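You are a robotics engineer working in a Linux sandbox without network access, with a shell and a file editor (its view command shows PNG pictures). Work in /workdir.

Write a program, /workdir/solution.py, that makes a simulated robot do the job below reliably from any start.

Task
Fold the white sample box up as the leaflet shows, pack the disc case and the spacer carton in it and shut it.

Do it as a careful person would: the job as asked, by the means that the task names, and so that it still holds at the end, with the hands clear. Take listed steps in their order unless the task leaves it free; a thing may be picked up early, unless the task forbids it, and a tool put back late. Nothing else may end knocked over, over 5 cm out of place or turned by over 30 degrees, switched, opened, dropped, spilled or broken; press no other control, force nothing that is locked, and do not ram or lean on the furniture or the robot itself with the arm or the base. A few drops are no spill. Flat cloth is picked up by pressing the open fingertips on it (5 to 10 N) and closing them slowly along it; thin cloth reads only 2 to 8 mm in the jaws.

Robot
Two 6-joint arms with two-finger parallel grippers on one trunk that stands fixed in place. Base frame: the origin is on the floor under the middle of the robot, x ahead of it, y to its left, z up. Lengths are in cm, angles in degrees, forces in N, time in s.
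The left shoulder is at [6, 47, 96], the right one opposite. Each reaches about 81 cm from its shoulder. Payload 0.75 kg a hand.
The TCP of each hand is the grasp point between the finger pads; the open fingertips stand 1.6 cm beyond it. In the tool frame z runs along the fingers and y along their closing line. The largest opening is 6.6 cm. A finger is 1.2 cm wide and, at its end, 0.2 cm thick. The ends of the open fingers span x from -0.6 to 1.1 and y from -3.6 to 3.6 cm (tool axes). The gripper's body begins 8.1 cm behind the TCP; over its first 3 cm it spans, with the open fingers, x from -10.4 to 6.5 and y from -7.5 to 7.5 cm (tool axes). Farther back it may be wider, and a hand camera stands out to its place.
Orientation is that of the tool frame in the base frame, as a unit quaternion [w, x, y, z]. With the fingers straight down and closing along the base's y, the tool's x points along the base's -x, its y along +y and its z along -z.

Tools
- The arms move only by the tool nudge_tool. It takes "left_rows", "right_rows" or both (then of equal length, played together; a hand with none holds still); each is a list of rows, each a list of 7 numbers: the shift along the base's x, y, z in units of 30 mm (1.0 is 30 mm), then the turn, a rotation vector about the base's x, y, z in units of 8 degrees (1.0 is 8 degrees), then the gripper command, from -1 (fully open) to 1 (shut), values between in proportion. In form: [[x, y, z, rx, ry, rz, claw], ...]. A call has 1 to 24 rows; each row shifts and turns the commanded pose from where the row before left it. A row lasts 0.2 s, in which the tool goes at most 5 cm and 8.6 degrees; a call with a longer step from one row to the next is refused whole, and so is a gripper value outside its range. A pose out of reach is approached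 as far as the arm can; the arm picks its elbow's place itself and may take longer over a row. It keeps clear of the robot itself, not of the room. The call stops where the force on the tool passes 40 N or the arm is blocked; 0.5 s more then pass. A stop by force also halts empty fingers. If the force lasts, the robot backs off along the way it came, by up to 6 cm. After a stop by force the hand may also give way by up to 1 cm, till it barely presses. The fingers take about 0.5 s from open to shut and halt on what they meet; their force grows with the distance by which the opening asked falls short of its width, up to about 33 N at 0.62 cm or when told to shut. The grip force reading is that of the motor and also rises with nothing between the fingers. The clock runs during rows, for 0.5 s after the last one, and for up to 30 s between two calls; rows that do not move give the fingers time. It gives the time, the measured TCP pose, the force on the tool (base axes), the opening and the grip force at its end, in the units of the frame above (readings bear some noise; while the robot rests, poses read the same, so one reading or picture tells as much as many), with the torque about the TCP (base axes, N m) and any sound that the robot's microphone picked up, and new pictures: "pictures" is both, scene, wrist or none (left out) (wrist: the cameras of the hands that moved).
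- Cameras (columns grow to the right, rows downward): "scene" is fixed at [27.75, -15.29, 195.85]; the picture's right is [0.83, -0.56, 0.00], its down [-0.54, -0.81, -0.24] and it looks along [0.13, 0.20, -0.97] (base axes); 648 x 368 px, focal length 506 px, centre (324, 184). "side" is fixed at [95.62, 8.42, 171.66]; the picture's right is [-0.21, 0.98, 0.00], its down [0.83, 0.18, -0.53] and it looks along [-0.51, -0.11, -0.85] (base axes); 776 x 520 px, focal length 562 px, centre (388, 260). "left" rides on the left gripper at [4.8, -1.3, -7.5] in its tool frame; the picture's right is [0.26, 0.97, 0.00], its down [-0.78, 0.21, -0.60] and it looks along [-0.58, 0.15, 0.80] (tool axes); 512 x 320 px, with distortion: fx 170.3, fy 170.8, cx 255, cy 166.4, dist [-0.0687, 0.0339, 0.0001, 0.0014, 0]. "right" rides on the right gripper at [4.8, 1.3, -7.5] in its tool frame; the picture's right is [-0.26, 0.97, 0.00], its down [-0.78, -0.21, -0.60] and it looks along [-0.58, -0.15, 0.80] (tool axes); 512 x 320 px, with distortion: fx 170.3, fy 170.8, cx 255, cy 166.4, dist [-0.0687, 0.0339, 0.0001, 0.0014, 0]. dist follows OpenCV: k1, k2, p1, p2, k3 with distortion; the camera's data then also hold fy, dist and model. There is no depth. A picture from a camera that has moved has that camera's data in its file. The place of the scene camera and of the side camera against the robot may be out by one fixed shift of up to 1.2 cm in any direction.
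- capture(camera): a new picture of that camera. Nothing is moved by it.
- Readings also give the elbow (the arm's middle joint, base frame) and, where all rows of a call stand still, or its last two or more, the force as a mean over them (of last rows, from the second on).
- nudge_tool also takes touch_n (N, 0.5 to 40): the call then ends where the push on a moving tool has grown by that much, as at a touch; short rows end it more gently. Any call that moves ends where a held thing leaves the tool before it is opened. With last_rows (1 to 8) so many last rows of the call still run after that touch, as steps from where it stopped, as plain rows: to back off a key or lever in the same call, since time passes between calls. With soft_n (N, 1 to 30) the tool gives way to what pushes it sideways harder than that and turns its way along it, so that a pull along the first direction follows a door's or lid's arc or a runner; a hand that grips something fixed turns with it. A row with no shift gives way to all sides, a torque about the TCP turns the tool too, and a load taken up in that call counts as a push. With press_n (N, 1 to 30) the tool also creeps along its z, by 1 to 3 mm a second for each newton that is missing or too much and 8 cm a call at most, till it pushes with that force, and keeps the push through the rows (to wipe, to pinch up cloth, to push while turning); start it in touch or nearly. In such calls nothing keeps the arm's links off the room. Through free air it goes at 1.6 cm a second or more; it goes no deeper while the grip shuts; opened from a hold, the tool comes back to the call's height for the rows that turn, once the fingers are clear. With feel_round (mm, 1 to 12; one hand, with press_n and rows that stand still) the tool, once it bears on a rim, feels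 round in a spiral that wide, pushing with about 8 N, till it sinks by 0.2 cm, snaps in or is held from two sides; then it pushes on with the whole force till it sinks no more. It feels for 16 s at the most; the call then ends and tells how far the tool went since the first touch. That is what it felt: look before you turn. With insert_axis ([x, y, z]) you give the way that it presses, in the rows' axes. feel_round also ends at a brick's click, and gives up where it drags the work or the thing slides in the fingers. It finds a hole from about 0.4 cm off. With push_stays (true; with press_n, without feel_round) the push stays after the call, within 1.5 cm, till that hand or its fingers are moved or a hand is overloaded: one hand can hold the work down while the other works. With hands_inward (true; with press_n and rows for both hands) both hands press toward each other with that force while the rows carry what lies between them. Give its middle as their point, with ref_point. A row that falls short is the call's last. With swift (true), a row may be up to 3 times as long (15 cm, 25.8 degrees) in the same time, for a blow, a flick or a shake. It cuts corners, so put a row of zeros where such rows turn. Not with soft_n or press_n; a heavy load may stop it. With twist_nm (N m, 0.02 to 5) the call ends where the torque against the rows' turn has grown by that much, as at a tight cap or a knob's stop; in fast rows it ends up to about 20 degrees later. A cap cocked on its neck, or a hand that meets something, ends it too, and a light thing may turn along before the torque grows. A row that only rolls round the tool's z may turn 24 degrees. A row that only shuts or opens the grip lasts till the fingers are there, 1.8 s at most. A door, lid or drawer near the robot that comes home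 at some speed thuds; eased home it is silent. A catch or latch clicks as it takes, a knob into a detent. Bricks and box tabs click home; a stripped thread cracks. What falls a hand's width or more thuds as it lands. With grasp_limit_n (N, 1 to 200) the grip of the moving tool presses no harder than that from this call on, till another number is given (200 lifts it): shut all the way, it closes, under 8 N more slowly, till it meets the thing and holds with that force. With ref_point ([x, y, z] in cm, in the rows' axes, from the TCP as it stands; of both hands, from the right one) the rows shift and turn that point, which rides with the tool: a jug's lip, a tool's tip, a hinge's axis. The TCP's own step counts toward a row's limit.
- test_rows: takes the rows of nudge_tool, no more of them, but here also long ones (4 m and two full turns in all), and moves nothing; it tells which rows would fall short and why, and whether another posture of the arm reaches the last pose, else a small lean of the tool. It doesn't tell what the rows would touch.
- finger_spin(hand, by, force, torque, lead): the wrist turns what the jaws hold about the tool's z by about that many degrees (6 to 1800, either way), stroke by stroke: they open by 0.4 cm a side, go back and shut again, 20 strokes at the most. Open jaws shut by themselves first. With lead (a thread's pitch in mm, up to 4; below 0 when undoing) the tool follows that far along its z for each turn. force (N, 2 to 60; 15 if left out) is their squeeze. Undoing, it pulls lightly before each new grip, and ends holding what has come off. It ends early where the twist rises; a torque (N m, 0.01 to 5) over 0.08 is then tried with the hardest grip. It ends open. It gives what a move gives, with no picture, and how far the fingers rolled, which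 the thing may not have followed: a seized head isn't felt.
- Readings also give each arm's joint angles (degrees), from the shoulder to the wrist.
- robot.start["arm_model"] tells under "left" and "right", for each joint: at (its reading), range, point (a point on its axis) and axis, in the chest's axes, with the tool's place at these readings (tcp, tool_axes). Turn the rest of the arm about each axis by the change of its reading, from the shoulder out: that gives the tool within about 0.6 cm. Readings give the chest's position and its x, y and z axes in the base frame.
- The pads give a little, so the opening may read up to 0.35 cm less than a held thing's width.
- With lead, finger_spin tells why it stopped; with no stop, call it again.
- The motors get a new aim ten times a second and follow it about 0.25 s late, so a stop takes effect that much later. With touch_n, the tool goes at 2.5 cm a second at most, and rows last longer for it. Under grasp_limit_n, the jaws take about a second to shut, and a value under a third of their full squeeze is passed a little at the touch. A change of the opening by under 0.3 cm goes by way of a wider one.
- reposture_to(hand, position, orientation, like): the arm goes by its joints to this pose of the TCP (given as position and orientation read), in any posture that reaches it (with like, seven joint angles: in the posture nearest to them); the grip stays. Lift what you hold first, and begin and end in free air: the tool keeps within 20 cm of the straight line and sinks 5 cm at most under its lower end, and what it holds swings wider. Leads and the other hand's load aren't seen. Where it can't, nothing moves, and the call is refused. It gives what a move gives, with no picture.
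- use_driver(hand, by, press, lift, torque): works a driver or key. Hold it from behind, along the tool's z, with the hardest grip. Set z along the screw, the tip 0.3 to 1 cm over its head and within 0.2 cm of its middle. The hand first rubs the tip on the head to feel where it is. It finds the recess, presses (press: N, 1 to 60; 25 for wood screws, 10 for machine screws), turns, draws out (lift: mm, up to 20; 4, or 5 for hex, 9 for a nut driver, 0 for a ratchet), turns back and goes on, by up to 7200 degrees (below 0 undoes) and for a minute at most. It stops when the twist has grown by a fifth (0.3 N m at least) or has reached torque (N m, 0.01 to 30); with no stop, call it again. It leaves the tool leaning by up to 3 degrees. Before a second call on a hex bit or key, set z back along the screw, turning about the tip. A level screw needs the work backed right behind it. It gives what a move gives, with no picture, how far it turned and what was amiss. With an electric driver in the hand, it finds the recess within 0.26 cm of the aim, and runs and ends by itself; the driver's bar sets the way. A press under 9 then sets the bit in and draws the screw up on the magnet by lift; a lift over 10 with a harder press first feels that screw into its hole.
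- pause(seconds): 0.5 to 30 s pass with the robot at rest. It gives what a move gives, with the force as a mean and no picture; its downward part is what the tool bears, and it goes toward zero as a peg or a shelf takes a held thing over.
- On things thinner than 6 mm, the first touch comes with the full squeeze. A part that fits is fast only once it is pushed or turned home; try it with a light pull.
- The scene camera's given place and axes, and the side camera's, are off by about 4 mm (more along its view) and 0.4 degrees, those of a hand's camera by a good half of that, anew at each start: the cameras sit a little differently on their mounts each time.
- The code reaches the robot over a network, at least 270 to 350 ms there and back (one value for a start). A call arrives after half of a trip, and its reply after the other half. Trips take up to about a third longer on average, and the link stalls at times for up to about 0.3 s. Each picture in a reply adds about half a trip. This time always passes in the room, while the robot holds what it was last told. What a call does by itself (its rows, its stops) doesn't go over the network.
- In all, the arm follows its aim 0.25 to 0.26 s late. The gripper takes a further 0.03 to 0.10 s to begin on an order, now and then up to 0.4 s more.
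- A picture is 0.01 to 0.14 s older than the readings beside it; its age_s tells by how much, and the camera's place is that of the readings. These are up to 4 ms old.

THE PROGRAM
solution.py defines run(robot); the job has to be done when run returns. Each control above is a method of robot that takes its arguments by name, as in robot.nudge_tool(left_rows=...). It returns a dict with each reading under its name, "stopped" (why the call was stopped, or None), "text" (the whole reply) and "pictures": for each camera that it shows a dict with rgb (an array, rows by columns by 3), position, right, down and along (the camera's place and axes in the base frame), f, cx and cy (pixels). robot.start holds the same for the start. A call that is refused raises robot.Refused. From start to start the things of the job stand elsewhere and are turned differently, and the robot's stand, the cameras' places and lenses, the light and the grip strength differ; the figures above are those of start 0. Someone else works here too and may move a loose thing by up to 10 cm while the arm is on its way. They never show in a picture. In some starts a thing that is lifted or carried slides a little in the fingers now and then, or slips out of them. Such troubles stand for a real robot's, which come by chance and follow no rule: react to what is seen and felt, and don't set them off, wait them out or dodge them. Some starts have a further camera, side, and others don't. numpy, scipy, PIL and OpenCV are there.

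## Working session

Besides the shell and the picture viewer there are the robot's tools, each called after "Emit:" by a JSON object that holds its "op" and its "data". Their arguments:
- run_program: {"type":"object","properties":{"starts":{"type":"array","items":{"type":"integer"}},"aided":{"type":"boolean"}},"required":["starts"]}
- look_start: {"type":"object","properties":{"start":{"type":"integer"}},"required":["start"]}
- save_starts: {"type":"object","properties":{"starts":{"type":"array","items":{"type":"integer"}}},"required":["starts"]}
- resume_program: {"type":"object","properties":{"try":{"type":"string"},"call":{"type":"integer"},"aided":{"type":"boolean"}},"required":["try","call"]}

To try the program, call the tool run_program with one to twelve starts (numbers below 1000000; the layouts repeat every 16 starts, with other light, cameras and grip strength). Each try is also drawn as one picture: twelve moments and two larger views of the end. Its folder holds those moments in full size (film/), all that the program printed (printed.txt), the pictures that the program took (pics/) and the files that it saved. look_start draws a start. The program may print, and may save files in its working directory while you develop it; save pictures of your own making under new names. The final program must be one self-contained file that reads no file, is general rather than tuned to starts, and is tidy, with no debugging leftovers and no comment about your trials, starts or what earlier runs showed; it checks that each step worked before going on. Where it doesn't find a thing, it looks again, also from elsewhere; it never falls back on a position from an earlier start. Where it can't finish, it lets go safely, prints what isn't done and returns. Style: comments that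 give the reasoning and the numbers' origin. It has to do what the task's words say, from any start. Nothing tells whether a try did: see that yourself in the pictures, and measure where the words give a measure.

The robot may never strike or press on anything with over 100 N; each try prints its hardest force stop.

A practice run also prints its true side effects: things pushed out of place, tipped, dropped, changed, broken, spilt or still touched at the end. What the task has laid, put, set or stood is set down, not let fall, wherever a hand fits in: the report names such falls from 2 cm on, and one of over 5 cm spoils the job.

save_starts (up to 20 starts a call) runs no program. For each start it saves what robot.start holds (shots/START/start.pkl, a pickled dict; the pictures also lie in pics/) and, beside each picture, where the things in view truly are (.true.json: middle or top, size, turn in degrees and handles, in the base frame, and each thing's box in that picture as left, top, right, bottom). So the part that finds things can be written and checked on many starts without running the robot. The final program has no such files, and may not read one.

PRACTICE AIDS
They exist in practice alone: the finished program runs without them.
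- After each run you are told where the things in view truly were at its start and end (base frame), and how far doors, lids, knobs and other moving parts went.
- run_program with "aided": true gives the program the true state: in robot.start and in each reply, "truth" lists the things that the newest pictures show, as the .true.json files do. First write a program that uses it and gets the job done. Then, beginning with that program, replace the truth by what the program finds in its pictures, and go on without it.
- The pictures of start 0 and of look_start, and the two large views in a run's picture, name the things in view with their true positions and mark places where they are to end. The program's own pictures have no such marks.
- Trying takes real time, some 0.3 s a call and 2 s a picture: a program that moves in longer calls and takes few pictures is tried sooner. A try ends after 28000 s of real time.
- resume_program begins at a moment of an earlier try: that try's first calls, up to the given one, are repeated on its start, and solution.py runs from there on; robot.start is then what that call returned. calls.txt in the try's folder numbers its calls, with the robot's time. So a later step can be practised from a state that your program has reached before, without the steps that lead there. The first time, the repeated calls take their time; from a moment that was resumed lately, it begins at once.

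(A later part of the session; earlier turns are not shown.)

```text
truly, at the end (base frame, cm): white sample box middle [45.3, 4.2, 74.1], turned 22.0 degrees; disc case middle [43.6, 7.9, 75.4], turned -160.0 degrees; white sample box inside top [45.3, 4.4, 74.3], turned 22.0 degrees; spacer carton middle [46.7, 1.7, 75.4], turned 23.0 degrees; white sample box back wall middle [41.9, 12.8, 76.7], turned to 87.6 degrees (shut 90.0, open 0.0); leaflet middle [62.4, 37.6, 87.3], turned -57.0 degrees; white sample box left back ear middle [36.2, 10.1, 76.7], turned to 89.4 degrees (shut 90.0, open 0.0); white sample box right back ear middle [47.9, 14.8, 76.7], turned to 89.5 degrees (shut 90.0, open 0.0)
truly, parts that move: white sample box back wall turns from 90 (shut) to 0 (open) degrees: -0 at the start, -2 to 90.5 on the way, 87.6 at the end; white sample box left front ear turns from 90 (shut) to 0 (open) degrees: -0 at the start, -77.2 to 152.1 on the way, 89.6 at the end; white sample box left side turns from 90 (shut) to 0 (open) degrees: 0 at the start, 0 to 162.1 on the way, 89.6 at the end; white sample box left back ear turns from 90 (shut) to 0 (open) degrees: 0 at the start, -77.6 to 153.5 on the way, 89.4 at the end; white sample box right side turns from 90 (shut) to 0 (open) degrees: 0 at the start, 0 to 162.3 on the way, 90.1 at the end; white sample box right back ear turns from 90 (shut) to 0 (open) degrees: 0 at the start, -78.3 to 150.7 on the way, 89.5 at the end; white sample box front wall turns from 90 (shut) to 0 (open) degrees: -0 at the start, -0.3 to 90.6 on the way, 89.4 at the end; white sample box lid turns from 90 (shut) to 0 (open) degrees: 0 at the start, -1 to 94.5 on the way, 92.9 at the end
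ls 177 rs 109 [41,-1,15] lbe 30 rbe 18 lfe 24 rfe 21 inner 139 raise 18 [37,4,24] front 68 STOP@1018 tuck 13 [46,3,20] lw 95 rw 86 back 18 dc 32 [46,5,23] sc 40 STOP@1361 STOP@1375 lid 3
   #1385 seen 90 88 0.9 gap 6.58 g0 F [-0.  1. -1.] miss [-0.12 -0.21  0.36] back=88 LFE=90 LS=90 LBE=89 RS=90 RBE=90 front=89 lid=93 top=89 LW=90 RW=94 RFE=90 tuck=87 inner=90 box 45.3 4.2 0

start 147: the program ran to its end; ended at 3040 s after 1430 calls; force stops 3, the hardest at 44 N; side effects: none; picture: runs/066_start147/film.png
truly, at the start (base frame, cm): white sample box middle [39.3, 9.7, 74.1], turned 65.0 degrees; disc case middle [58.9, -6.5, 75.1], turned -101.0 degrees; white sample box inside top [39.1, 9.8, 74.3], turned 65.0 degrees; spacer carton middle [66.6, 15.8, 75.1], turned -91.0 degrees; white sample box right back ear middle [33.5, 25.2, 74.1], turned to 0.0 degrees (shut 90.0, open 0.0); white sample box right side middle [44.1, 20.4, 74.1], turned to 0.0 degrees (shut 90.0, open 0.0); white sample box back wall middle [28.6, 14.6, 74.1], turned to -0.0 degrees (shut 90.0, open 0.0); white sample box left side middle [34.4, -1.0, 74.1], turned to 0.0 degrees (shut 90.0, open 0.0); white sample box left front ear middle [45.1, -5.8, 74.1], turned to -0.0 degrees (shut 90.0, open 0.0); white sample box right lid wing middle [22.6, 29.1, 74.1], turned to 0.0 degrees (shut 90.0, open 0.0); white sample box lid middle [18.4, 19.2, 74.1], turned to 0.0 degrees (shut 90.0, open 0.0); white sample box right front ear middle [54.8, 15.5, 74.1], turned to -0.0 degrees (shut 90.0, open 0.0); white sample box left back ear middle [23.8, 3.9, 74.1], turned to 0.0 degrees (shut 90.0, open 0.0); white sample box front wall middle [49.9, 4.8, 74.1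], turned to -0.0 degrees (shut 90.0, open 0.0); white sample box wall top middle [52.6, 3.6, 74.1], turned to -0.0 degrees (shut 90.0, open 0.0); white sample box left lid wing middle [13.7, 9.7, 74.1], turned to 0.0 degrees (shut 90.0, open 0.0)
truly, at the end (base frame, cm): white sample box middle [40.4, 0.8, 74.1], turned 21.0 degrees; disc case middle [39.0, 3.9, 75.4], turned -159.0 degrees; white sample box inside top [40.3, 0.9, 74.3], turned 21.0 degrees; spacer carton middle [41.4, -2.1, 75.4], turned 21.0 degrees; leaflet middle [42.1, 51.7, 87.3], turned -33.0 degrees; white sample box lid flap middle [28.2, 31.9, 75.2], turned to 31.0 degrees (shut 90.0, open 0.0); white sample box right lid wing middle [40.0, 25.6, 76.3], turned to 90.2 degrees (shut 90.0, open 0.0); white sample box left lid wing middle [23.8, 19.3, 76.3], turned to 91.4 degrees (shut 90.0, open 0.0); white sample box lid middle [32.0, 22.1, 74.3], turned to -3.6 degrees (shut 90.0, open 0.0); white sample box left front ear middle [37.7, -9.8, 76.7], turned to 89.6 degrees (shut 90.0, open 0.0); white sample box back wall middle [36.1, 11.7, 74.3], turned to 2.8 degrees (shut 90.0, open 0.0); white sample box right back ear middle [42.9, 11.5, 76.7], turned to 85.1 degrees (shut 90.0, open 0.0); white sample box left back ear middle [31.2, 6.8, 76.7], turned to 87.4 degrees (shut 90.0, open 0.0); white sample box wall top middle [43.6, -7.5, 79.3], turned to 90.0 degrees (shut 90.0, open 0.0)
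truly, parts that move: white sample box right back ear turns from 90 (shut) to 0 (open) degrees: 0 at the start, -77.6 to 149.9 on the way, 85.1 at the end; white sample box right side turns from 90 (shut) to 0 (open) degrees: 0 at the start, 0 to 162.1 on the way, 89.6 at the end; white sample box back wall turns from 90 (shut) to 0 (open) degrees: -0 at the start, -2.1 to 71.6 on the way, 2.8 at the end; white sample box left side turns from 90 (shut) to 0 (open) degrees: 0 at the start, 0 to 160.8 on the way, 89.4 at the end; white sample box left front ear turns from 90 (shut) to 0 (open) degrees: -0 at the start, -71.2 to 154.8 on the way, 89.6 at the end; white sample box right lid wing turns from 90 (shut) to 0 (open) degrees: 0 at the start, 0 to 157.6 on the way, 90.2 at the end; white sample box lid turns from 90 (shut) to 0 (open) degrees: 0 at the start, -6.3 to 5.4 on the way, -3.6 at the end; white sample box right front ear turns from 90 (shut) to 0 (open) degrees: -0 at the start, -77.2 to 154.6 on the way, 89.6 at the end
ls 115 rs 118 [40,-1,12] lbe 33 rbe 26 lfe 18 rfe 23 inner 141 raise 18 [44,-1,13] front 75 tuck 86 lw 92 rw 113 [40,1,20] back 34 dc 38 sc 76 STOP@1112 STOP@1170 STOP@1213 STOP@1256 STOP@1297 STOP@1341 STOP@1387
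FAILED #1430 the lid has not stayed shut

start 148: the program ran to its end; ended at 3525 s after 1701 calls; force stops 0; side effects: none; picture: runs/066_start148/film.png
truly, at the start (base frame, cm): white sample box middle [34.3, 11.7, 74.1], turned 44.0 degrees; disc case middle [64.8, 14.3, 75.1], turned -39.0 degrees; white sample box inside top [34.2, 11.9, 74.3], turned 44.0 degrees; spacer carton middle [52.7, -9.4, 75.1], turned 98.0 degrees; leaflet middle [47.5, 41.8, 87.3], turned -54.0 degrees; white sample box right back ear middle [34.5, 28.3, 74.1], turned to 0.0 degrees (shut 90.0, open 0.0); white sample box right side middle [42.7, 19.9, 74.1], turned to 0.0 degrees (shut 90.0, open 0.0); white sample box left front ear middle [34.2, -4.8, 74.1], turned to -0.0 degrees (shut 90.0, open 0.0); white sample box front wall middle [42.6, 3.4, 74.1], turned to -0.0 degrees (shut 90.0, open 0.0); white sample box left side middle [26.0, 3.5, 74.1], turned to 0.0 degrees (shut 90.0, open 0.0); white sample box wall top middle [44.6, 1.3, 74.1], turned to -0.0 degrees (shut 90.0, open 0.0); white sample box back wall middle [26.1, 20.1, 74.1], turned to -0.0 degrees (shut 90.0, open 0.0); white sample box inner wall middle [46.6, -0.7, 74.1], turned to -0.0 degrees (shut 90.0, open 0.0); white sample box right lid wing middle [25.7, 35.8, 74.1], turned to 0.0 degrees (shut 90.0, open 0.0); white sample box right front ear middle [50.9, 11.6, 74.1], turned to -0.0 degrees (shut 90.0, open 0.0); white sample box lid middle [18.3, 28.1, 74.1], turned to 0.0 degrees (shut 90.0, open 0.0)
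truly, at the end (base frame, cm): white sample box middle [35.3, 15.6, 74.1], turned 30.0 degrees; disc case middle [65.2, 14.1, 75.1], turned -39.0 degrees; white sample box inside top [35.2, 15.8, 74.3], turned 30.0 degrees; spacer carton middle [62.2, -32.4, 75.1], turned 0.0 degrees; white sample box left front ear middle [31.6, 0.6, 76.9], turned to -37.8 degrees (shut 90.0, open 0.0); white sample box front wall middle [41.2, 5.5, 74.2], turned to 0.2 degrees (shut 90.0, open 0.0); white sample box left side middle [27.6, 11.2, 76.7], turned to 95.1 degrees (shut 90.0, open 0.0); white sample box wall top middle [42.6, 3.0, 74.2], turned to -0.0 degrees (shut 90.0, open 0.0); white sample box inner wall middle [44.0, 0.5, 74.2], turned to -0.1 degrees (shut 90.0, open 0.0); white sample box right front ear middle [51.3, 11.3, 74.2], turned to 0.1 degrees (shut 90.0, open 0.0); white sample box right side middle [45.5, 21.5, 74.2], turned to 0.1 degrees (shut 90.0, open 0.0); white sample box left back ear middle [20.5, 19.9, 76.8], turned to -38.0 degrees (shut 90.0, open 0.0); white sample box back wall middle [29.4, 25.8, 74.2], turned to 0.0 degrees (shut 90.0, open 0.0); white sample box right back ear middle [39.6, 31.6, 74.2], turned to 0.2 degrees (shut 90.0, open 0.0); white sample box lid middle [23.9, 35.5, 74.2], turned to -0.0 degrees (shut 90.0, open 0.0); white sample box left lid wing middle [14.4, 30.5, 74.2], turned to 0.2 degrees (shut 90.0, open 0.0)
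truly, parts that move: white sample box right back ear turns from 90 (shut) to 0 (open) degrees: 0 at the start, 0 to 0.4 on the way, 0.2 at the end; white sample box right side turns from 90 (shut) to 0 (open) degrees: 0 at the start, 0 to 0.2 on the way, 0.1 at the end; white sample box left front ear turns from 90 (shut) to 0 (open) degrees: -0 at the start, -74.2 to 0.2 on the way, -37.8 at the end; white sample box front wall turns from 90 (shut) to 0 (open) degrees: -0 at the start, -0 to 0.2 on the way, 0.2 at the end; white sample box left side turns from 90 (shut) to 0 (open) degrees: 0 at the start, 0 to 161.3 on the way, 95.1 at the end; white sample box wall top turns from 90 (shut) to 0 (open) degrees: -0 at the start, -0.1 to -0 on the way, -0 at the end; white sample box back wall turns from 90 (shut) to 0 (open) degrees: -0 at the start, -0 to 0.1 on the way, 0 at the end; white sample box inner wall turns from 90 (shut) to 0 (open) degrees: -0 at the start, -0.1 to -0 on the way, -0.1 at the end
STOP@59 STOP@482 STOP@848 STOP@1223 STOP@1572 ls 120
FAILED #1701 limit

start 149: the program ran to its end; ended at 2417 s after 1069 calls; force stops 0; side effects: none; picture: runs/066_start149/film.png
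truly, at the start (base frame, cm): white sample box middle [38.2, -2.6, 74.1], turned -1.0 degrees; disc case middle [33.4, -30.8, 75.1], turned -81.0 degrees; white sample box inside top [38.2, -2.4, 74.3], turned -1.0 degrees; spacer carton middle [51.9, -30.3, 75.1], turned -156.0 degrees; white sample box inner wall middle [38.0, -20.0, 74.1], turned to -0.0 degrees (shut 90.0, open 0.0); white sample box wall top middle [38.0, -17.2, 74.1], turned to -0.0 degrees (shut 90.0, open 0.0); white sample box front wall middle [38.1, -14.3, 74.1], turned to -0.0 degrees (shut 90.0, open 0.0); white sample box left side middle [26.5, -2.4, 74.1], turned to 0.0 degrees (shut 90.0, open 0.0); white sample box right front ear middle [49.8, -14.4, 74.1], turned to -0.0 degrees (shut 90.0, open 0.0); white sample box left back ear middle [26.6, 9.2, 74.1], turned to 0.0 degrees (shut 90.0, open 0.0); white sample box left front ear middle [26.4, -14.2, 74.1], turned to -0.0 degrees (shut 90.0, open 0.0); white sample box back wall middle [38.3, 9.2, 74.1], turned to -0.0 degrees (shut 90.0, open 0.0); white sample box left lid wing middle [27.7, 20.8, 74.1], turned to 0.0 degrees (shut 90.0, open 0.0); white sample box lid middle [38.4, 20.4, 74.1], turned to 0.0 degrees (shut 90.0, open 0.0); white sample box right side middle [49.9, -2.7, 74.1], turned to 0.0 degrees (shut 90.0, open 0.0); white sample box right back ear middle [50.0, 9.0, 74.1], turned to 0.0 degrees (shut 90.0, open 0.0)
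truly, at the end (base frame, cm): white sample box middle [41.2, -0.2, 74.1], turned 3.0 degrees; disc case middle [40.7, 3.6, 75.4], turned 3.0 degrees; white sample box inside top [41.2, 0.0, 74.3], turned 3.0 degrees; spacer carton middle [41.4, -3.2, 75.4], turned -177.0 degrees; white sample box left back ear middle [34.5, 8.3, 76.7], turned to 89.5 degrees (shut 90.0, open 0.0); white sample box left front ear middle [35.5, -9.3, 76.7], turned to 89.6 degrees (shut 90.0, open 0.0); white sample box wall top middle [41.7, -9.0, 79.3], turned to 86.6 degrees (shut 90.0, open 0.0); white sample box back wall middle [40.8, 9.1, 76.7], turned to 87.5 degrees (shut 90.0, open 0.0); white sample box front wall middle [41.7, -9.4, 76.7], turned to 89.5 degrees (shut 90.0, open 0.0)
truly, parts that move: white sample box inner wall turns from 90 (shut) to 0 (open) degrees: -0 at the start, -0.1 to 154.1 on the way, 92.6 at the end; white sample box wall top turns from 90 (shut) to 0 (open) degrees: -0 at the start, -0.2 to 89.4 on the way, 86.6 at the end; white sample box front wall turns from 90 (shut) to 0 (open) degrees: -0 at the start, -0.2 to 90.6 on the way, 89.5 at the end; white sample box left side turns from 90 (shut) to 0 (open) degrees: 0 at the start, 0 to 161.8 on the way, 90.3 at the end; white sample box right front ear turns from 90 (shut) to 0 (open) degrees: -0 at the start, -69 to 153.7 on the way, 89.6 at the end; white sample box left back ear turns from 90 (shut) to 0 (open) degrees: 0 at the start, -76.5 to 151.9 on the way, 89.5 at the end; white sample box left front ear turns from 90 (shut) to 0 (open) degrees: -0 at the start, -76.1 to 151.3 on the way, 89.6 at the end; white sample box back wall turns from 90 (shut) to 0 (open) degrees: -0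 at the start, -1.1 to 90.5 on the way, 87.5 at the end
rs 133 [41,12,-15] ls 111 lbe 19 rbe 24 lfe 24 rfe 20 inner 176 [42,1,1] raise 28 front 63 tuck 90 lw 87 rw 90 back 23 dc 32 STOP@994 sc 28 lid 39
   #1069 seen 88 92 0.9 gap 6.60 g0 F [-0.  1. -0.] miss [ 0.05  0.   -0.06] inner=93 top=87 front=90 LS=90 RFE=90 LBE=90 LFE=90 back=88 LW=90 lid=92 RS=90 RBE=90 tuck=87 RW=92 box 41.2 -0.2 0

start 150: the program ran to its end; ended at 3073 s after 1453 calls; force stops 6, the hardest at 49 N; side effects: none; picture: runs/066_start150/film.png
truly, at the start (base frame, cm): white sample box middle [32.9, 11.7, 74.1], turned 30.0 degrees; disc case middle [50.7, -14.5, 75.1], turned 130.0 degrees; white sample box inside top [32.9, 11.9, 74.3], turned 30.0 degrees; spacer carton middle [61.1, -4.0, 75.1], turned 173.0 degrees; white sample box left front ear middle [28.7, -4.3, 74.1], turned to -0.0 degrees (shut 90.0, open 0.0); white sample box inner wall middle [41.7, -3.4, 74.1], turned to -0.0 degrees (shut 90.0, open 0.0); white sample box wall top middle [40.3, -0.9, 74.1], turned to -0.0 degrees (shut 90.0, open 0.0); white sample box right back ear middle [37.2, 27.7, 74.1], turned to 0.0 degrees (shut 90.0, open 0.0); white sample box front wall middle [38.8, 1.6, 74.1], turned to -0.0 degrees (shut 90.0, open 0.0); white sample box back wall middle [27.1, 21.9, 74.1], turned to -0.0 degrees (shut 90.0, open 0.0); white sample box right side middle [43.1, 17.6, 74.1], turned to 0.0 degrees (shut 90.0, open 0.0); leaflet middle [57.9, 29.7, 87.3], turned -45.0 degrees; white sample box right lid wing middle [30.5, 37.2, 74.1], turned to 0.0 degrees (shut 90.0, open 0.0); white sample box left side middle [22.8, 5.9, 74.1], turned to 0.0 degrees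 (shut 90.0, open 0.0); white sample box lid middle [21.5, 31.6, 74.1], turned to 0.0 degrees (shut 90.0, open 0.0); white sample box left back ear middle [17.0, 16.0, 74.1], turned to 0.0 degrees (shut 90.0, open 0.0)
truly, at the end (base frame, cm): white sample box middle [46.0, 3.4, 74.1], turned 25.0 degrees; disc case middle [43.7, 7.1, 75.4], turned 24.0 degrees; white sample box inside top [45.9, 3.5, 74.3], turned 25.0 degrees; spacer carton middle [47.2, 0.5, 75.4], turned -155.0 degrees; leaflet middle [57.9, 29.7, 87.3], turned -45.0 degrees; white sample box back wall middle [42.1, 11.8, 76.7], turned to 87.6 degrees (shut 90.0, open 0.0); white sample box left back ear middle [36.6, 8.7, 76.7], turned to 89.4 degrees (shut 90.0, open 0.0); white sample box right back ear middle [48.0, 14.0, 76.7], turned to 89.5 degrees (shut 90.0, open 0.0)
truly, parts that move: white sample box left front ear turns from 90 (shut) to 0 (open) degrees: -0 at the start, -75.8 to 148.1 on the way, 89.6 at the end; white sample box inner wall turns from 90 (shut) to 0 (open) degrees: -0 at the start, -0 to 154.7 on the way, 90.1 at the end; white sample box wall top turns from 90 (shut) to 0 (open) degrees: -0 at the start, -0.1 to 93.5 on the way, 89.1 at the end; white sample box right back ear turns from 90 (shut) to 0 (open) degrees: 0 at the start, -75.8 to 152.5 on the way, 89.5 at the end; white sample box front wall turns from 90 (shut) to 0 (open) degrees: -0 at the start, -0.3 to 90.6 on the way, 89.4 at the end; white sample box back wall turns from 90 (shut) to 0 (open) degrees: -0 at the start, -1.6 to 90.5 on the way, 87.6 at the end; white sample box right side turns from 90 (shut) to 0 (open) degrees: 0 at the start, 0 to 161.7 on the way, 90.1 at the end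; white sample box right lid wing turns from 90 (shut) to 0 (open) degrees: 0 at the start, 0 to 157.2 on the way, 89.7 at the end
rs 172 [41,-8,19] [40,-7,21] [41,-10,15] ls 138 lbe 30 rbe 21 lfe 21 rfe 22 inner 128 raise 17 [36,-3,22] front 67 tuck 147 [49,3,55] lw 301 [48,3,52] rw 126 back 23 dc 31 sc 32 [46,3,25] lid 57
   #1453 seen 88 94 0.9 gap 6.59 g0 F [-0. -0. -1.] miss [-0.22 -0.05 -0.06] LFE=90 inner=90 top=89 RBE=90 front=89 back=88 RS=90 RW=90 LS=90 lid=93 LBE=89 tuck=86 RFE=90 LW=92 box 46.0 3.4 0

start 151: the program ran to its end; ended at 869 s after 377 calls; force stops 0; side effects: none; picture: runs/066_start151/film.png
truly, at the start (base frame, cm): white sample box middle [37.6, 20.1, 74.1], turned 59.0 degrees; disc case middle [53.0, -5.5, 75.1], turned -59.0 degrees; white sample box inside top [37.5, 20.2, 74.3], turned 59.0 degrees; spacer carton middle [61.5, 8.3, 75.1], turned 128.0 degrees; white sample box right side middle [43.7, 30.1, 74.1], turned to 0.0 degrees (shut 90.0, open 0.0); leaflet middle [50.7, 47.8, 87.3], turned -47.0 degrees; white sample box right back ear middle [33.7, 36.1, 74.1], turned to 0.0 degrees (shut 90.0, open 0.0); white sample box right front ear middle [53.7, 24.0, 74.1], turned to -0.0 degrees (shut 90.0, open 0.0); white sample box back wall middle [27.6, 26.1, 74.1], turned to -0.0 degrees (shut 90.0, open 0.0); white sample box front wall middle [47.7, 14.0, 74.1], turned to -0.0 degrees (shut 90.0, open 0.0); white sample box wall top middle [50.1, 12.5, 74.1], turned to -0.0 degrees (shut 90.0, open 0.0); white sample box inner wall middle [52.6, 11.1, 74.1], turned to -0.0 degrees (shut 90.0, open 0.0); white sample box left side middle [31.6, 10.0, 74.1], turned to 0.0 degrees (shut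 90.0, open 0.0); white sample box right lid wing middle [23.2, 41.2, 74.1], turned to 0.0 degrees (shut 90.0, open 0.0); white sample box left back ear middle [21.6, 16.1, 74.1], turned to 0.0 degrees (shut 90.0, open 0.0); white sample box left front ear middle [41.6, 4.0, 74.1], turned to -0.0 degrees (shut 90.0, open 0.0)
truly, at the end (base frame, cm): white sample box middle [38.1, 21.6, 74.1], turned 58.0 degrees; disc case middle [24.5, 49.8, 75.1], turned 150.0 degrees; white sample box inside top [38.0, 21.7, 74.3], turned 58.0 degrees; spacer carton middle [42.5, -4.4, 75.1], turned -179.0 degrees; white sample box right back ear middle [34.6, 36.5, 76.9], turned to -44.5 degrees (shut 90.0, open 0.0); white sample box right lid wing middle [24.0, 42.9, 74.2], turned to 0.0 degrees (shut 90.0, open 0.0); white sample box lid middle [18.6, 33.7, 74.2], turned to -0.3 degrees (shut 90.0, open 0.0); white sample box back wall middle [28.2, 27.8, 74.2], turned to 0.2 degrees (shut 90.0, open 0.0); leaflet middle [50.7, 47.8, 87.3], turned -47.0 degrees; white sample box right side middle [42.8, 29.1, 76.7], turned to 97.2 degrees (shut 90.0, open 0.0); white sample box left back ear middle [23.1, 18.2, 76.9], turned to -41.7 degrees (shut 90.0, open 0.0); white sample box left lid wing middle [12.7, 24.8, 74.2], turned to 0.1 degrees (shut 90.0, open 0.0); white sample box left side middle [33.4, 14.0, 76.7], turned to 95.8 degrees (shut 90.0, open 0.0); white sample box right front ear middle [53.1, 25.1, 76.9], turned to -44.4 degrees (shut 90.0, open 0.0)
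truly, parts that move: white sample box right side turns from 90 (shut) to 0 (open) degrees: 0 at the start, 0 to 162.7 on the way, 97.2 at the end; white sample box right back ear turns from 90 (shut) to 0 (open) degrees: 0 at the start, -78.8 to 0.2 on the way, -44.5 at the end; white sample box right front ear turns from 90 (shut) to 0 (open) degrees: -0 at the start, -78.8 to 0.3 on the way, -44.4 at the end; white sample box back wall turns from 90 (shut) to 0 (open) degrees: -0 at the start, -0 to 0.3 on the way, 0.2 at the end; white sample box front wall turns from 90 (shut) to 0 (open) degrees: -0 at the start, -0 to 0.4 on the way, 0.2 at the end; white sample box wall top turns from 90 (shut) to 0 (open) degrees: -0 at the start, -0 to -0 on the way, -0 at the end; white sample box inner wall turns from 90 (shut) to 0 (open) degrees: -0 at the start, -0 to -0 on the way, -0 at the end; white sample box left side turns from 90 (shut) to 0 (open) degrees: 0 at the start, 0 to 161.9 on the way, 95.8 at the end
ls 133 rs 113 STOP@345 STOP@353 STOP@357 STOP@361 STOP@365 STOP@369 STOP@373
FAILED #377 the box cannot be brought to where a hand reaches the left back ear

start 152: the program ran to its end; ended at 3025 s after 1410 calls; force stops 6, the hardest at 46 N; side effects: none; picture: runs/066_start152/film.png
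truly, at the start (base frame, cm): white sample box middle [49.0, 3.7, 74.1], turned 5.0 degrees; disc case middle [37.5, -34.0, 75.1], turned 33.0 degrees; white sample box inside top [49.0, 3.9, 74.3], turned 5.0 degrees; spacer carton middle [51.9, -29.3, 75.1], turned 118.0 degrees; white sample box left side middle [37.3, 2.7, 74.1], turned to 0.0 degrees (shut 90.0, open 0.0); white sample box left back ear middle [36.4, 14.3, 74.1], turned to 0.0 degrees (shut 90.0, open 0.0); white sample box left front ear middle [38.3, -9.0, 74.1], turned to -0.0 degrees (shut 90.0, open 0.0); white sample box back wall middle [48.0, 15.4, 74.1], turned to -0.0 degrees (shut 90.0, open 0.0); white sample box front wall middle [50.0, -8.0, 74.1], turned to -0.0 degrees (shut 90.0, open 0.0); white sample box left lid wing middle [36.4, 26.0, 74.1], turned to 0.0 degrees (shut 90.0, open 0.0); white sample box wall top middle [50.2, -10.9, 74.1], turned to -0.0 degrees (shut 90.0, open 0.0); white sample box inner wall middle [50.5, -13.7, 74.1], turned to -0.0 degrees (shut 90.0, open 0.0); white sample box lid middle [47.1, 26.5, 74.1], turned to 0.0 degrees (shut 90.0, open 0.0); white sample box right side middle [60.7, 4.7, 74.1], turned to 0.0 degrees (shut 90.0, open 0.0); white sample box right back ear middle [59.7, 16.3, 74.1], turned to 0.0 degrees (shut 90.0, open 0.0); white sample box right front ear middle [61.7, -7.0, 74.1], turned to -0.0 degrees (shut 90.0, open 0.0)
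truly, at the end (base frame, cm): white sample box middle [41.6, -2.8, 74.1], turned 11.0 degrees; disc case middle [40.6, 0.8, 75.4], turned -169.0 degrees; white sample box inside top [41.5, -2.6, 74.3], turned 11.0 degrees; spacer carton middle [42.1, -5.8, 75.4], turned 11.0 degrees; white sample box wall top middle [43.3, -11.5, 79.3], turned to 88.9 degrees (shut 90.0, open 0.0); white sample box front wall middle [43.4, -11.8, 76.7], turned to 89.4 degrees (shut 90.0, open 0.0); white sample box inner wall middle [43.2, -11.1, 76.8], turned to 90.3 degrees (shut 90.0, open 0.0); white sample box lid flap middle [43.1, -10.6, 76.7], turned to 85.9 degrees (shut 90.0, open 0.0)
truly, parts that move: white sample box left side turns from 90 (shut) to 0 (open) degrees: 0 at the start, 0 to 161.7 on the way, 89.6 at the end; white sample box left back ear turns from 90 (shut) to 0 (open) degrees: 0 at the start, -76.2 to 151.9 on the way, 89.4 at the end; white sample box left front ear turns from 90 (shut) to 0 (open) degrees: -0 at the start, -75.8 to 155.8 on the way, 89.6 at the end; white sample box back wall turns from 90 (shut) to 0 (open) degrees: -0 at the start, -2.1 to 90.5 on the way, 87.6 at the end; white sample box front wall turns from 90 (shut) to 0 (open) degrees: -0 at the start, -0.3 to 90.7 on the way, 89.4 at the end; white sample box left lid wing turns from 90 (shut) to 0 (open) degrees: 0 at the start, 0 to 155.4 on the way, 89.9 at the end; white sample box wall top turns from 90 (shut) to 0 (open) degrees: -0 at the start, -6.7 to 91.6 on the way, 88.9 at the end; white sample box inner wall turns from 90 (shut) to 0 (open) degrees: -0 at the start, -0 to 155 on the way, 90.3 at the end
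STOP@46 tuck 115 [43,-2,12] ls 171 rs 251 lbe 24 rbe 30 lfe 29 rfe 20 inner 102 raise 17 STOP@894 STOP@956 front 49 [42,-3,7] lw 122 rw 101 back 19 dc 33 STOP@1319 sc 24 lid 38
   #1402 seen 88 88 0.8 gap 6.59 g0 F [ 0.  0. -0.] miss [ 0.25 -0.04 -0.06] LS=90 LBE=89 LFE=90 back=88 front=89 LW=90 top=89 inner=90 lid=94 RS=91 RBE=90 RFE=90 tuck=86 RW=90 box 41.6 -2.8 0
```

```bash
cd /workdir; grep -n "chose\|measured\|STOP" runs/066_start145/out.txt | cut -c1-170 | head -24; sed -n '/==== .* left side/,$p' runs/066_start145/out.txt | head -36 | cut -c1-170
```

```text
27:#71 chose ('left', (np.float64(-1.75), 0, -1))
35:#88 measured left side guess 0 seen -0.1+-1.5 true 0.1; fit 1.01 160 box off [-0.43 -0.43] 0.1
36:#88 chose ('left', (np.float64(0.0), 0, -1))
44:#102 measured left side guess -0 seen -0.3+-1.5 true 0.1; fit 1.01 178 box off [-0.43 -0.31] 0.0
45:#102 chose ('left', (np.float64(-3.5), 0, -1))
53:#121 measured left side guess -0 seen -0.4+-1.6 true 0.1; fit 1.00 145 box off [-0.42 -0.35] 0.0
54:#121 chose ('left', (np.float64(-1.75), 0, -1))
63:#139 measured left side guess -0 seen -0.3+-1.5 true 0.1; fit 0.99 156 box off [-0.41 -0.44] 0.1
64:#139 chose ('left', (np.float64(-5.25), 0, -1))
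74:#156 measured left side guess -0 seen -0.0+-1.6 true 0.1; fit 0.98 144 box off [-0.43 -0.36] 0.1
75:#156 chose ('left', (np.float64(0.0), 0, -1))
83:#173 measured left side guess -0 seen -0.2+-1.5 true 0.1; fit 0.98 175 box off [-0.45 -0.33] 0.1
84:#173 chose ('left', (np.float64(-3.5), 0, -1))
93:#190 measured left side guess -0 seen -0.3+-1.5 true 0.1; fit 0.99 144 box off [-0.44 -0.39] 0.1
94:#190 chose ('left', (np.float64(1.75), 0, -1))
102:#204 measured left side guess -0 seen -0.4+-1.4 true 0.1; fit 0.97 197 box off [-0.46 -0.36] 0.1
103:#204 chose ('left', (np.float64(-1.75), 0, -1))
111:#218 measured left side guess -0 seen -0.3+-1.5 true 0.1; fit 1.02 159 box off [-0.52 -0.36] 0.0
112:#218 chose ('left', (np.float64(-5.25), 0, -1))
121:#234 measured left side guess -0 seen -0.0+-1.6 true 0.0; fit 0.98 146 box off [-0.44 -0.41] -0.1
122:#234 chose ('left', (np.float64(-3.5), 0, -1))
131:#250 measured left side guess -0 seen -0.2+-1.5 true 0.1; fit 0.99 142 box off [-0.51 -0.35] -0.1
132:#250 chose ('left', (np.float64(0.0), 0, -1))
142:#266 measured left side guess -0 seen -0.2+-1.4 true 0.1; fit 0.99 175 box off [-0.54 -0.38] -0.1
==== #70 left side
#71 chose ('left', (np.float64(-1.75), 0, -1))
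   look#77 l 0.98 159 moved [-0.12 -0.05  0.18]
   look#79 l 0.99 158 moved [-0.03 -0.    0.04]
   #81 planted 0.12 24.0 gap 6.60 g0 F [-1. -3. 21.] miss [ 0.06 -0.06 -0.03]  box 37.0 10.0 0
   #81 level 0.39 -3.0 gap 6.60 g0 F [-1. -3. 21.] miss [ 0.06 -0.06 -0.03]  box 37.0 10.0 0
   #83 shut 6.2 gap 6.18 g6 F [-2. -6. 22.] miss [ 0.05  0.   -0.07]  box 37.0 10.0 0
   #85 tilt 14.9 gap 4.59 g0 F [-1. -1. 20.] miss [ 0.78  0.03 -0.25]  box 37.0 10.1 0
   look#88 l 1.01 160 moved [-0.05 -0.03  0.08]
#88 measured left side guess 0 seen -0.1+-1.5 true 0.1; fit 1.01 160 box off [-0.43 -0.43] 0.1
#88 chose ('left', (np.float64(0.0), 0, -1))
   look#91 l 0.98 176 moved [-0.07 -0.01  0.03]
   look#93 l 0.99 181 moved [ 0.   -0.    0.01]
   #95 planted 0.07 24.0 gap 6.57 g0 F [ 0. -2. 23.] miss [-0.05  0.13 -0.03]  box 37.0 10.1 0
   #95 level 0.81 -3.0 gap 6.57 g0 F [ 0. -2. 23.] miss [-0.05  0.13 -0.03]  box 37.0 10.1 0
   #97 shut 6.2 gap 6.03 g4 F [-1. -2. 21.] miss [-0.02  0.16 -0.02]  box 37.0 10.1 0
   #99 tilt 15.2 gap 4.56 g0 F [ 0. -1. 22.] miss [ 0.62  0.15 -0.23]  box 37.0 10.1 0
   look#102 l 1.01 178 moved [-0.07 -0.12  0.03]
#102 measured left side guess -0 seen -0.3+-1.5 true 0.1; fit 1.01 178 box off [-0.43 -0.31] 0.0
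#102 chose ('left', (np.float64(-3.5), 0, -1))
   look#108 l 1.00 148 moved [-0.04  0.02  0.06]
   look#112 l 1.01 142 moved [-0.03  0.02 -0.  ]
   #114 planted 0.10 24.0 gap 6.60 g0 F [-0. -2. 21.] miss [-0.05  0.15 -0.03]  box 37.0 10.1 0
   #114 level 0.34 -3.0 gap 6.60 g0 F [-0. -2. 21.] miss [-0.05  0.15 -0.03]  box 37.0 10.1 0
   #116 shut 6.2 gap 6.06 g5 F [ 1. -0. 21.] miss [ 0.    0.18 -0.06]  box 37.0 10.1 0
   #118 tilt 14.9 gap 4.50 g0 F [ 1.  2. 20.] miss [ 0.69  0.19 -0.31]  box 37.0 10.1 0
   look#121 l 1.00 145 moved [-0.05 -0.06  0.06]
#121 measured left side guess -0 seen -0.4+-1.6 true 0.1; fit 1.00 145 box off [-0.42 -0.35] 0.0
#121 chose ('left', (np.float64(-1.75), 0, -1))
   look#127 l 0.99 158 moved [-0.06  0.02  0.02]
   look#129 l 0.99 158 moved [0.01 0.01 0.02]
   #131 planted 0.10 24.0 gap 6.54 g0 F [-2. -5. 23.] miss [ 0.06 -0.05 -0.03]  box 37.0 10.2 0
   #131 level 0.30 -3.0 gap 6.54 g0 F [-2. -5. 23.] miss [ 0.06 -0.05 -0.03]  box 37.0 10.2 0
   #132 level 0.94 -3.7 gap 6.51 g0 F [-0. -4. 23.] miss [ 0.04 -0.05  0.02]  box 37.0 10.2 0
   #134 shut 6.2 gap 6.09 g6 F [ 2. -1. 20.] miss [-0.01  0.01 -0.03]  box 37.0 10.2 0
   #136 tilt 14.5 gap 4.56 g0 F [-0. -0. 20.] miss [ 0.72 -0.   -0.25]  box 37.0 10.2 0
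```

```bash
cd /workdir; cat dev/flat.py; python3 dev/flat.py 066 2>&1 | tail -30 | cut -c1-220; diff <(sed -n '/def level/,/def roll_up/p' bak/src_0810/i_fold.py) <(sed -n '/def level/,/def roll_up/p' runs/062_start128/solution.py 2>/dev/null) | head -80; ls runs/062_start128 | grep -v "^v\|^state" 
```

```text
import re,sys,glob
import numpy as np
for f in sorted(glob.glob('runs/%s*/out.txt'%sys.argv[1])):
    L=open(f).read().split('\n'); rows={}; ang=0
    for i,l in enumerate(L):
        if l.startswith('===='): step=l.split(' ',2)[2].strip()
        if ' chose ' in l and step.split()[-1] in('side','inner','tuck','wing'):
            c=re.sub(r"np\.\w+\(([^)]*)\)|[()']",r'\1',l.split('chose ')[1].strip()).replace(', ',','); c=c[0]+c[c.index(',',c.index(',')+1):]
        m=re.search(r' shut (\S+) gap (\S+) g(\d+) F \[(.*?)\] miss \[(.*?)\]',l)
        if m:
            m2=re.search(r' tilt (\S+) gap (\S+) g(\d+)',L[i+1])
            if m2 : rows.setdefault((step,c),[]).append((float(m[2])-float(m[1]),float(m2[1])-17.7,float(m2[2])-float(m[1]),int(m2[3]),float(m[4].split()[2]),float(m[5].split()[2])))
            elif 'roll' not in L[i+1] and float(m[2])<float(m[1])-.7: rows.setdefault((step,c),[]).append((float(m[2])-float(m[1]),np.nan,-2,0,float(m[4].split()[2]),float(m[5].split()[2])))
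    for k,v in rows.items():
        v=np.array(v); print(f[-11:-8],'%-10s %-7s'%k,'n%2d'%len(v),'held %2d'%(v[:,3]>3).sum(),'nipped %2d'%(v[:,0]>-.7).sum(),'dgap %5.2f tilt0 %4.1f Fz %2.0f mz %5.2f'%(np.median(v[:,0]),np.nanmedian(v[:,1]),*np.median(v[:,4:],0)))
147 right wing l,0,1   n 1 held  1 nipped  1 dgap  0.03 tilt0 -2.5 Fz 20 mz -0.03
148 left side  l,0,-1  n73 held  1 nipped 73 dgap -0.08 tilt0 -2.0 Fz 19 mz -0.09
148 left side  l,-8,-1 n 8 held  0 nipped  8 dgap -0.08 tilt0 -1.5 Fz 18 mz -0.14
149 right side r,0,-1  n 1 held  1 nipped  1 dgap -0.06 tilt0 -2.3 Fz 20 mz -0.05
149 left side  l,0,1   n 1 held  1 nipped  1 dgap -0.04 tilt0 -2.5 Fz 21 mz -0.07
149 inner      l,15,-1 n 2 held  2 nipped  2 dgap -0.01 tilt0 -3.7 Fz 21 mz -0.06
149 tuck       l,0,1   n 2 held  2 nipped  2 dgap -0.09 tilt0 -2.5 Fz 20 mz -0.09
149 left wing  l,0,-1  n 1 held  0 nipped  1 dgap -0.19 tilt0 -2.5 Fz 19 mz -0.07
149 left wing  l,0,1   n 1 held  1 nipped  1 dgap -0.14 tilt0 -2.5 Fz 25 mz -0.05
149 right wing l,0,1   n 1 held  1 nipped  1 dgap  0.02 tilt0 -2.0 Fz 19 mz -0.12
150 right side l,0,1   n 4 held  2 nipped  4 dgap -0.05 tilt0 -1.8 Fz 22 mz -0.07
150 left side  r,-8,-1 n 1 held  1 nipped  1 dgap -0.02 tilt0 -7.2 Fz 25 mz -0.02
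150 left side  r,-15,-1 n 1 held  0 nipped  0 dgap -1.32 tilt0  nan Fz 16 mz -0.03
150 inner      r,0,-1  n 1 held  1 nipped  1 dgap -0.09 tilt0 -2.8 Fz 23 mz -0.05
150 tuck       l,0,1   n 4 held  1 nipped  1 dgap -1.40 tilt0 -2.3 Fz 26 mz -0.03
150 left wing  l,-8,-1 n 5 held  0 nipped  5 dgap  0.01 tilt0 -2.3 Fz 18 mz -0.07
150 left wing  l,0,-1  n 7 held  1 nipped  7 dgap  0.01 tilt0 -2.8 Fz 22 mz -0.02
150 left wing  l,-15,-1 n 2 held  0 nipped  2 dgap  0.02 tilt0 -2.1 Fz 20 mz -0.06
150 right wing l,0,1   n 1 held  1 nipped  1 dgap -0.18 tilt0 -2.0 Fz 19 mz -0.05
150 right wing l,8,1   n 1 held  1 nipped  1 dgap -0.15 tilt0 -1.8 Fz 19 mz -0.08
151 left side  l,0,-1  n 3 held  2 nipped  3 dgap -0.15 tilt0 -2.5 Fz 18 mz -0.07
151 right side l,0,1   n 2 held  1 nipped  2 dgap -0.07 tilt0 -2.5 Fz 20 mz -0.05
152 tuck       l,0,1   n 3 held  1 nipped  3 dgap -0.08 tilt0 -2.5 Fz 18 mz -0.09
152 left side  l,15,1  n 3 held  3 nipped  3 dgap  0.24 tilt0 -7.2 Fz 22 mz -0.04
152 left side  l,15,-1 n 1 held  0 nipped  1 dgap  0.37 tilt0 -7.2 Fz 23 mz -0.07
152 right side l,-15,1 n 3 held  0 nipped  3 dgap -0.16 tilt0 -3.2 Fz 21 mz -0.03
152 right side l,-8,1  n 1 held  1 nipped  1 dgap -0.12 tilt0 -2.8 Fz 21 mz -0.06
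152 inner      r,8,1   n 1 held  1 nipped  1 dgap -0.04 tilt0 -1.5 Fz 20 mz -0.13
152 left wing  l,0,1   n 1 held  1 nipped  1 dgap -0.12 tilt0 -7.2 Fz 24 mz  0.00
152 right wing l,0,1   n 1 held  1 nipped  1 dgap  0.12 tilt0 -2.0 Fz 20 mz -0.08
11d10
<             self.note("level %.2f" % outer, hand, tilt)
23,24c22,23
<         tilt, wide = np.interp(angle, (6, 6.1, 10, 18), (-3, -0.5, 0, 3)), min(OPEN, span + 0.6 + angle / 30)
<         grip, higher = np.interp(angle, (6, 25), (grip, 7)), 0.0
---
>         tilt, wide = -3 if flat else -0.5, min(OPEN, span + 0.6 + angle / 30)
>         grip = np.interp(angle, (6, 25), (grip, 7))
27c26
<             return straddle(flap, settings, inset, tilt, gap, lift + higher)[:2]
---
>             return straddle(flap, settings, inset, tilt, gap, lift)[:2]
31c30
<         higher = self.plant(hand, *pose(tilt), np.interp(angle, (6, 25), (PRESS, 17)))
---
>         self.go(hand, pose(tilt), (None, None, None, -np.interp(angle, (6, 25), (PRESS, 17)) * EZ), (), step=0.4)
40c39
<             tilt = self.roll_up(hand, pose, tilt)
---
>             tilt = self.roll_up(hand, pose)
43,44c42
<         arm.opening = arm.gap
<         self.go(hand, (*pose(tilt, arm.gap), None, -9 * EZ), (*pose(tilt, OPEN), OPEN), (None, None, None, 0 * EZ), pose(tilt, OPEN, 1), step=0.4)
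---
>         self.go(hand, *((*pose(tilt, gap), gap) for gap in (arm.gap, OPEN)), (None, None, None, 0 * EZ), pose(tilt, OPEN, 1), step=0.7)
66c64
<     def roll_up(self, hand, pose, tilt):
---
>     def roll_up(self, hand, pose):
calls.txt
film
film.png
out.txt
pics
printed.txt
solution.py
```

```bash
cd /workdir; python3 dev/flat.py 066 2>&1 | grep -v "^149\|^15" | cut -c1-220; echo; python3 dev/flat.py 062 | grep side; grep -h "^box " runs/06[26]*/out.txt | cut -c1-40 | paste - - - -
```

```text
/workdir/dev/flat.py:15: RuntimeWarning: All-NaN slice encountered
  v=np.array(v); print(f[-11:-8],'%-10s %-7s'%k,'n%2d'%len(v),'held %2d'%(v[:,3]>3).sum(),'nipped %2d'%(v[:,0]>-.7).sum(),'dgap %5.2f tilt0 %4.1f Fz %2.0f mz %5.2f'%(np.median(v[:,0]),np.nanmedian(v[:,1]),*np.median(v[:,
141 tuck       l,0,1   n 3 held  1 nipped  3 dgap -0.03 tilt0 -2.5 Fz 22 mz -0.07
141 left side  l,15,1  n 3 held  1 nipped  3 dgap  0.27 tilt0 -1.8 Fz 19 mz -0.17
141 right side r,8,-1  n 2 held  2 nipped  2 dgap -0.27 tilt0 -3.8 Fz 22 mz  0.03
141 inner      r,8,1   n 1 held  1 nipped  1 dgap  0.03 tilt0 -2.5 Fz 22 mz -0.07
141 left wing  l,0,1   n 1 held  1 nipped  1 dgap  0.49 tilt0 -7.2 Fz 28 mz -0.13
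141 right wing l,0,1   n 1 held  1 nipped  1 dgap -0.02 tilt0 -2.3 Fz 19 mz -0.04
142 left side  l,0,-1  n 5 held  1 nipped  5 dgap -0.10 tilt0 -2.8 Fz 22 mz -0.03
142 left side  l,8,-1  n 1 held  0 nipped  1 dgap -0.10 tilt0 -2.3 Fz 22 mz -0.06
142 right side l,0,1   n 2 held  2 nipped  2 dgap -0.22 tilt0 -2.0 Fz 20 mz -0.10
142 inner      r,15,1  n 1 held  1 nipped  1 dgap -0.09 tilt0 -1.8 Fz 19 mz -0.12
142 tuck       l,0,1   n 2 held  2 nipped  2 dgap -0.05 tilt0 -2.4 Fz 22 mz -0.08
142 left wing  l,0,1   n 1 held  1 nipped  1 dgap -0.01 tilt0 -2.5 Fz 24 mz -0.05
142 right wing l,0,1   n 1 held  1 nipped  1 dgap -0.04 tilt0 -2.5 Fz 20 mz -0.09
143 left side  l,0,-1  n43 held  1 nipped 43 dgap -0.20 tilt0 -2.8 Fz 22 mz -0.01
143 left side  l,-15,-1 n 1 held  0 nipped  1 dgap  0.16 tilt0 -1.8 Fz 26 mz -0.09
143 right side l,0,1   n 1 held  0 nipped  1 dgap -0.08 tilt0 -2.5 Fz 17 mz -0.02
144 right side l,0,1   n 3 held  1 nipped  3 dgap -0.07 tilt0 -1.5 Fz 20 mz -0.10
144 left side  l,15,1  n 4 held  0 nipped  4 dgap  0.00 tilt0 -1.9 Fz 23 mz -0.12
144 left side  l,15,-1 n 1 held  1 nipped  1 dgap -0.28 tilt0 -2.0 Fz 23 mz -0.07
144 inner      r,15,1  n 1 held  1 nipped  1 dgap  0.14 tilt0 -4.9 Fz 30 mz -0.06
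144 inner      r,8,1   n 1 held  1 nipped  1 dgap -0.07 tilt0 -3.5 Fz 22 mz -0.03
144 tuck       l,0,1   n14 held  1 nipped  2 dgap -1.46 tilt0 -2.3 Fz 22 mz -0.05
144 tuck       l,8,1   n 3 held  0 nipped  0 dgap -1.53 tilt0  nan Fz 23 mz -0.05
144 tuck       l,0,-1  n 1 held  0 nipped  0 dgap -1.55 tilt0  nan Fz 23 mz -0.06
144 left wing  l,0,1   n 1 held  1 nipped  1 dgap -0.19 tilt0 -2.5 Fz 16 mz -0.06
144 right wing l,0,1   n 1 held  1 nipped  1 dgap -0.02 tilt0 -2.3 Fz 19 mz -0.05
145 left side  l,0,-1  n71 held  0 nipped 71 dgap -0.17 tilt0 -3.0 Fz 20 mz -0.03
145 left side  l,-8,-1 n 2 held  0 nipped  2 dgap -0.20 tilt0 -2.4 Fz 18 mz -0.08
146 left side  l,0,-1  n 5 held  1 nipped  5 dgap -0.04 tilt0 -2.0 Fz 17 mz -0.10
146 right side l,0,1   n 2 held  1 nipped  2 dgap -0.10 tilt0 -2.6 Fz 20 mz -0.04
146 inner      r,8,1   n 1 held  1 nipped  1 dgap  0.00 tilt0 -2.5 Fz 25 mz -0.04
146 tuck       l,8,1   n 1 held  1 nipped  1 dgap -0.02 tilt0 -2.3 Fz 14 mz -0.06
146 tuck       l,0,1   n 2 held  0 nipped  0 dgap -0.91 tilt0  nan Fz 25 mz -0.02
146 left wing  l,0,1   n 1 held  1 nipped  1 dgap -0.29 tilt0 -2.3 Fz 20 mz -0.05
146 right wing l,0,1   n 1 held  1 nipped  1 dgap  0.02 tilt0 -2.8 Fz 20 mz -0.02
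147 left side  l,0,-1  n 2 held  2 nipped  2 dgap -0.05 tilt0 -2.1 Fz 22 mz -0.07
147 right side l,0,1   n 1 held  1 nipped  1 dgap -0.12 tilt0 -2.5 Fz 28 mz -0.07
147 inner      r,8,1   n 1 held  1 nipped  1 dgap  0.03 tilt0 -7.2 Fz 24 mz -0.10
147 tuck       l,0,1   n 1 held  1 nipped  1 dgap -0.05 tilt0 -2.3 Fz 25 mz -0.06
147 left wing  l,0,1   n 1 held  1 nipped  1 dgap -0.12 tilt0 -2.5 Fz 22 mz -0.08
147 right wing l,0,1   n 1 held  1 nipped  1 dgap  0.03 tilt0 -2.5 Fz 20 mz -0.03
148 left side  l,0,-1  n73 held  1 nipped 73 dgap -0.08 tilt0 -2.0 Fz 19 mz -0.09
148 left side  l,-8,-1 n 8 held  0 nipped  8 dgap -0.08 tilt0 -1.5 Fz 18 mz -0.14

128 right side l,0,1   n 6 held  1 nipped  6 dgap -0.10 tilt0 -1.8 Fz 20 mz -0.10
128 left side  l,15,1  n 3 held  2 nipped  3 dgap -0.21 tilt0 -2.0 Fz 24 mz  0.05
129 left side  l,0,-1  n 4 held  2 nipped  4 dgap -0.19 tilt0 -3.2 Fz 22 mz  0.08
129 right side l,0,1   n 1 held  1 nipped  1 dgap  0.19 tilt0 -2.0 Fz 19 mz -0.11
130 left side  l,0,-1  n 2 held  1 nipped  2 dgap -0.19 tilt0 -2.3 Fz 20 mz  0.03
130 right side l,0,1   n 1 held  1 nipped  1 dgap -0.04 tilt0 -2.5 Fz 20 mz -0.03
131 left side  l,0,-1  n 6 held  2 nipped  6 dgap -0.12 tilt0 -2.3 Fz 20 mz  0.05
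131 right side l,0,1   n 2 held  1 nipped  2 dgap -0.16 tilt0 -2.8 Fz 21 mz -0.06
132 left side  l,0,-1  n22 held  1 nipped 22 dgap -0.16 tilt0 -2.3 Fz 22 mz  0.09
132 right side l,0,1   n10 held  1 nipped 10 dgap -0.10 tilt0 -2.8 Fz 20 mz -0.06
133 right side r,0,-1  n 2 held  1 nipped  2 dgap  0.01 tilt0 -2.1 Fz 22 mz  0.06
133 left side  l,0,1   n 2 held  1 nipped  2 dgap -0.10 tilt0 -2.6 Fz 22 mz  0.04
134 right side l,0,1   n 6 held  1 nipped  6 dgap -0.11 tilt0 -1.6 Fz 22 mz -0.03
134 left side  l,0,-1  n84 held  2 nipped 84 dgap -0.14 tilt0 -3.2 Fz 22 mz  0.17
136 left side  r,-8,-1 n 1 held  1 nipped  1 dgap -0.16 tilt0 -7.2 Fz 24 mz -0.07
136 right side l,-8,1  n 1 held  1 nipped  1 dgap -0.08 tilt0 -2.5 Fz 22 mz -0.01
137 left side  l,8,1   n 1 held  1 nipped  1 dgap -0.57 tilt0 -7.2 Fz 18 mz -0.39
137 left side  l,15,1  n 2 held  1 nipped  0 dgap -1.00 tilt0 -7.2 Fz 18 mz -0.56
137 right side r,15,-1 n 4 held  1 nipped  4 dgap  0.01 tilt0 -3.2 Fz 22 mz -0.06
138 left side  l,0,-1  n 3 held  2 nipped  3 dgap -0.17 tilt0 -2.8 Fz 23 mz  0.15
138 right side l,0,1   n 2 held  2 nipped  2 dgap -0.06 tilt0 -1.8 Fz 21 mz -0.10
139 right side r,8,-1  n 4 held  2 nipped  4 dgap  0.02 tilt0 -2.8 Fz 22 mz  0.01
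139 left side  r,0,1   n 1 held  1 nipped  1 dgap -0.38 tilt0 -7.2 Fz 23 mz  0.03
140 right side l,0,1   n 2 held  1 nipped  2 dgap -0.06 tilt0 -2.4 Fz 20 mz -0.03
140 left side  l,0,1   n 1 held  1 nipped  1 dgap -0.06 tilt0 -1.8 Fz 26 mz  0.06
box [ 0.22 -0.46] 74.08 0.4 leaflet 1.8 	box [-0.56 -0.42] 74.04 0.4 leaflet 2.0 	box [0.12 0.09] 73.97 -0.1 leaflet 1.7 [	box [-0.27 -0.33] 73.97 0.0 leaflet 1.7 
box [0.61 0.14] 73.84 0.7 leaflet 1.8 [ 	box [-0.07  0.39] 74.08 0.8 leaflet 2.0 	box [ 0.46 -0.51] 74.03 0.3 leaflet 2.0 	box [0.04 0.01] 74.00 -0.3 leaflet 2.0 [
box [-0.11  0.48] 73.63 -0.4 leaflet 1.9	box [ 0.03 -0.11] 74.01 0.6 leaflet 2.0 	box [ 0.27 -0.4 ] 73.95 -0.0 leaflet 2.0	box [0.27 0.13] 73.89 0.4 leaflet 2.0 [-
box [0.1  0.14] 73.85 -0.7 leaflet 2.0 [	box [-0.38 -0.04] 73.92 -0.3 leaflet 2.0	box [ 1.08 -0.52] 74.04 -0.4 leaflet 1.6	box [ 0.19 -0.32] 74.12 0.3 leaflet 1.7 
box [-0.43 -0.32] 74.04 0.1 leaflet 1.9 	box [0.19 0.17] 74.09 0.2 leaflet 1.9 [0	box [-0.5  -0.19] 73.90 0.0 leaflet 1.5 	box [0.64 0.29] 73.89 0.7 leaflet 1.6 [ 
box [-0.19  0.4 ] 74.18 1.1 leaflet 2.0 	box [ 0.28 -0.33] 74.05 -0.0 leaflet 2.0	box [0.59 0.08] 74.08 -0.3 leaflet 1.8 [	box [0.12 0.03] 74.06 -0.1 leaflet 1.8 [/workdir/dev/flat.py:15: RuntimeWarning: All-NaN slice encountered
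  v=np.array(v); print(f[-11:-8],'%-10s %-7s'%k,'n%2d'%len(v),'held %2d'%(v[:,3]>3).sum(),'nipped %2d'%(v[:,0]>-.7).sum(),'dgap %5.2f tilt0 %4.1f Fz %2.0f mz %5.2f'%(np.median(v[:,0]),np.nanmedian(v[:,1]),*np.median(v[:,4:],0)))
```

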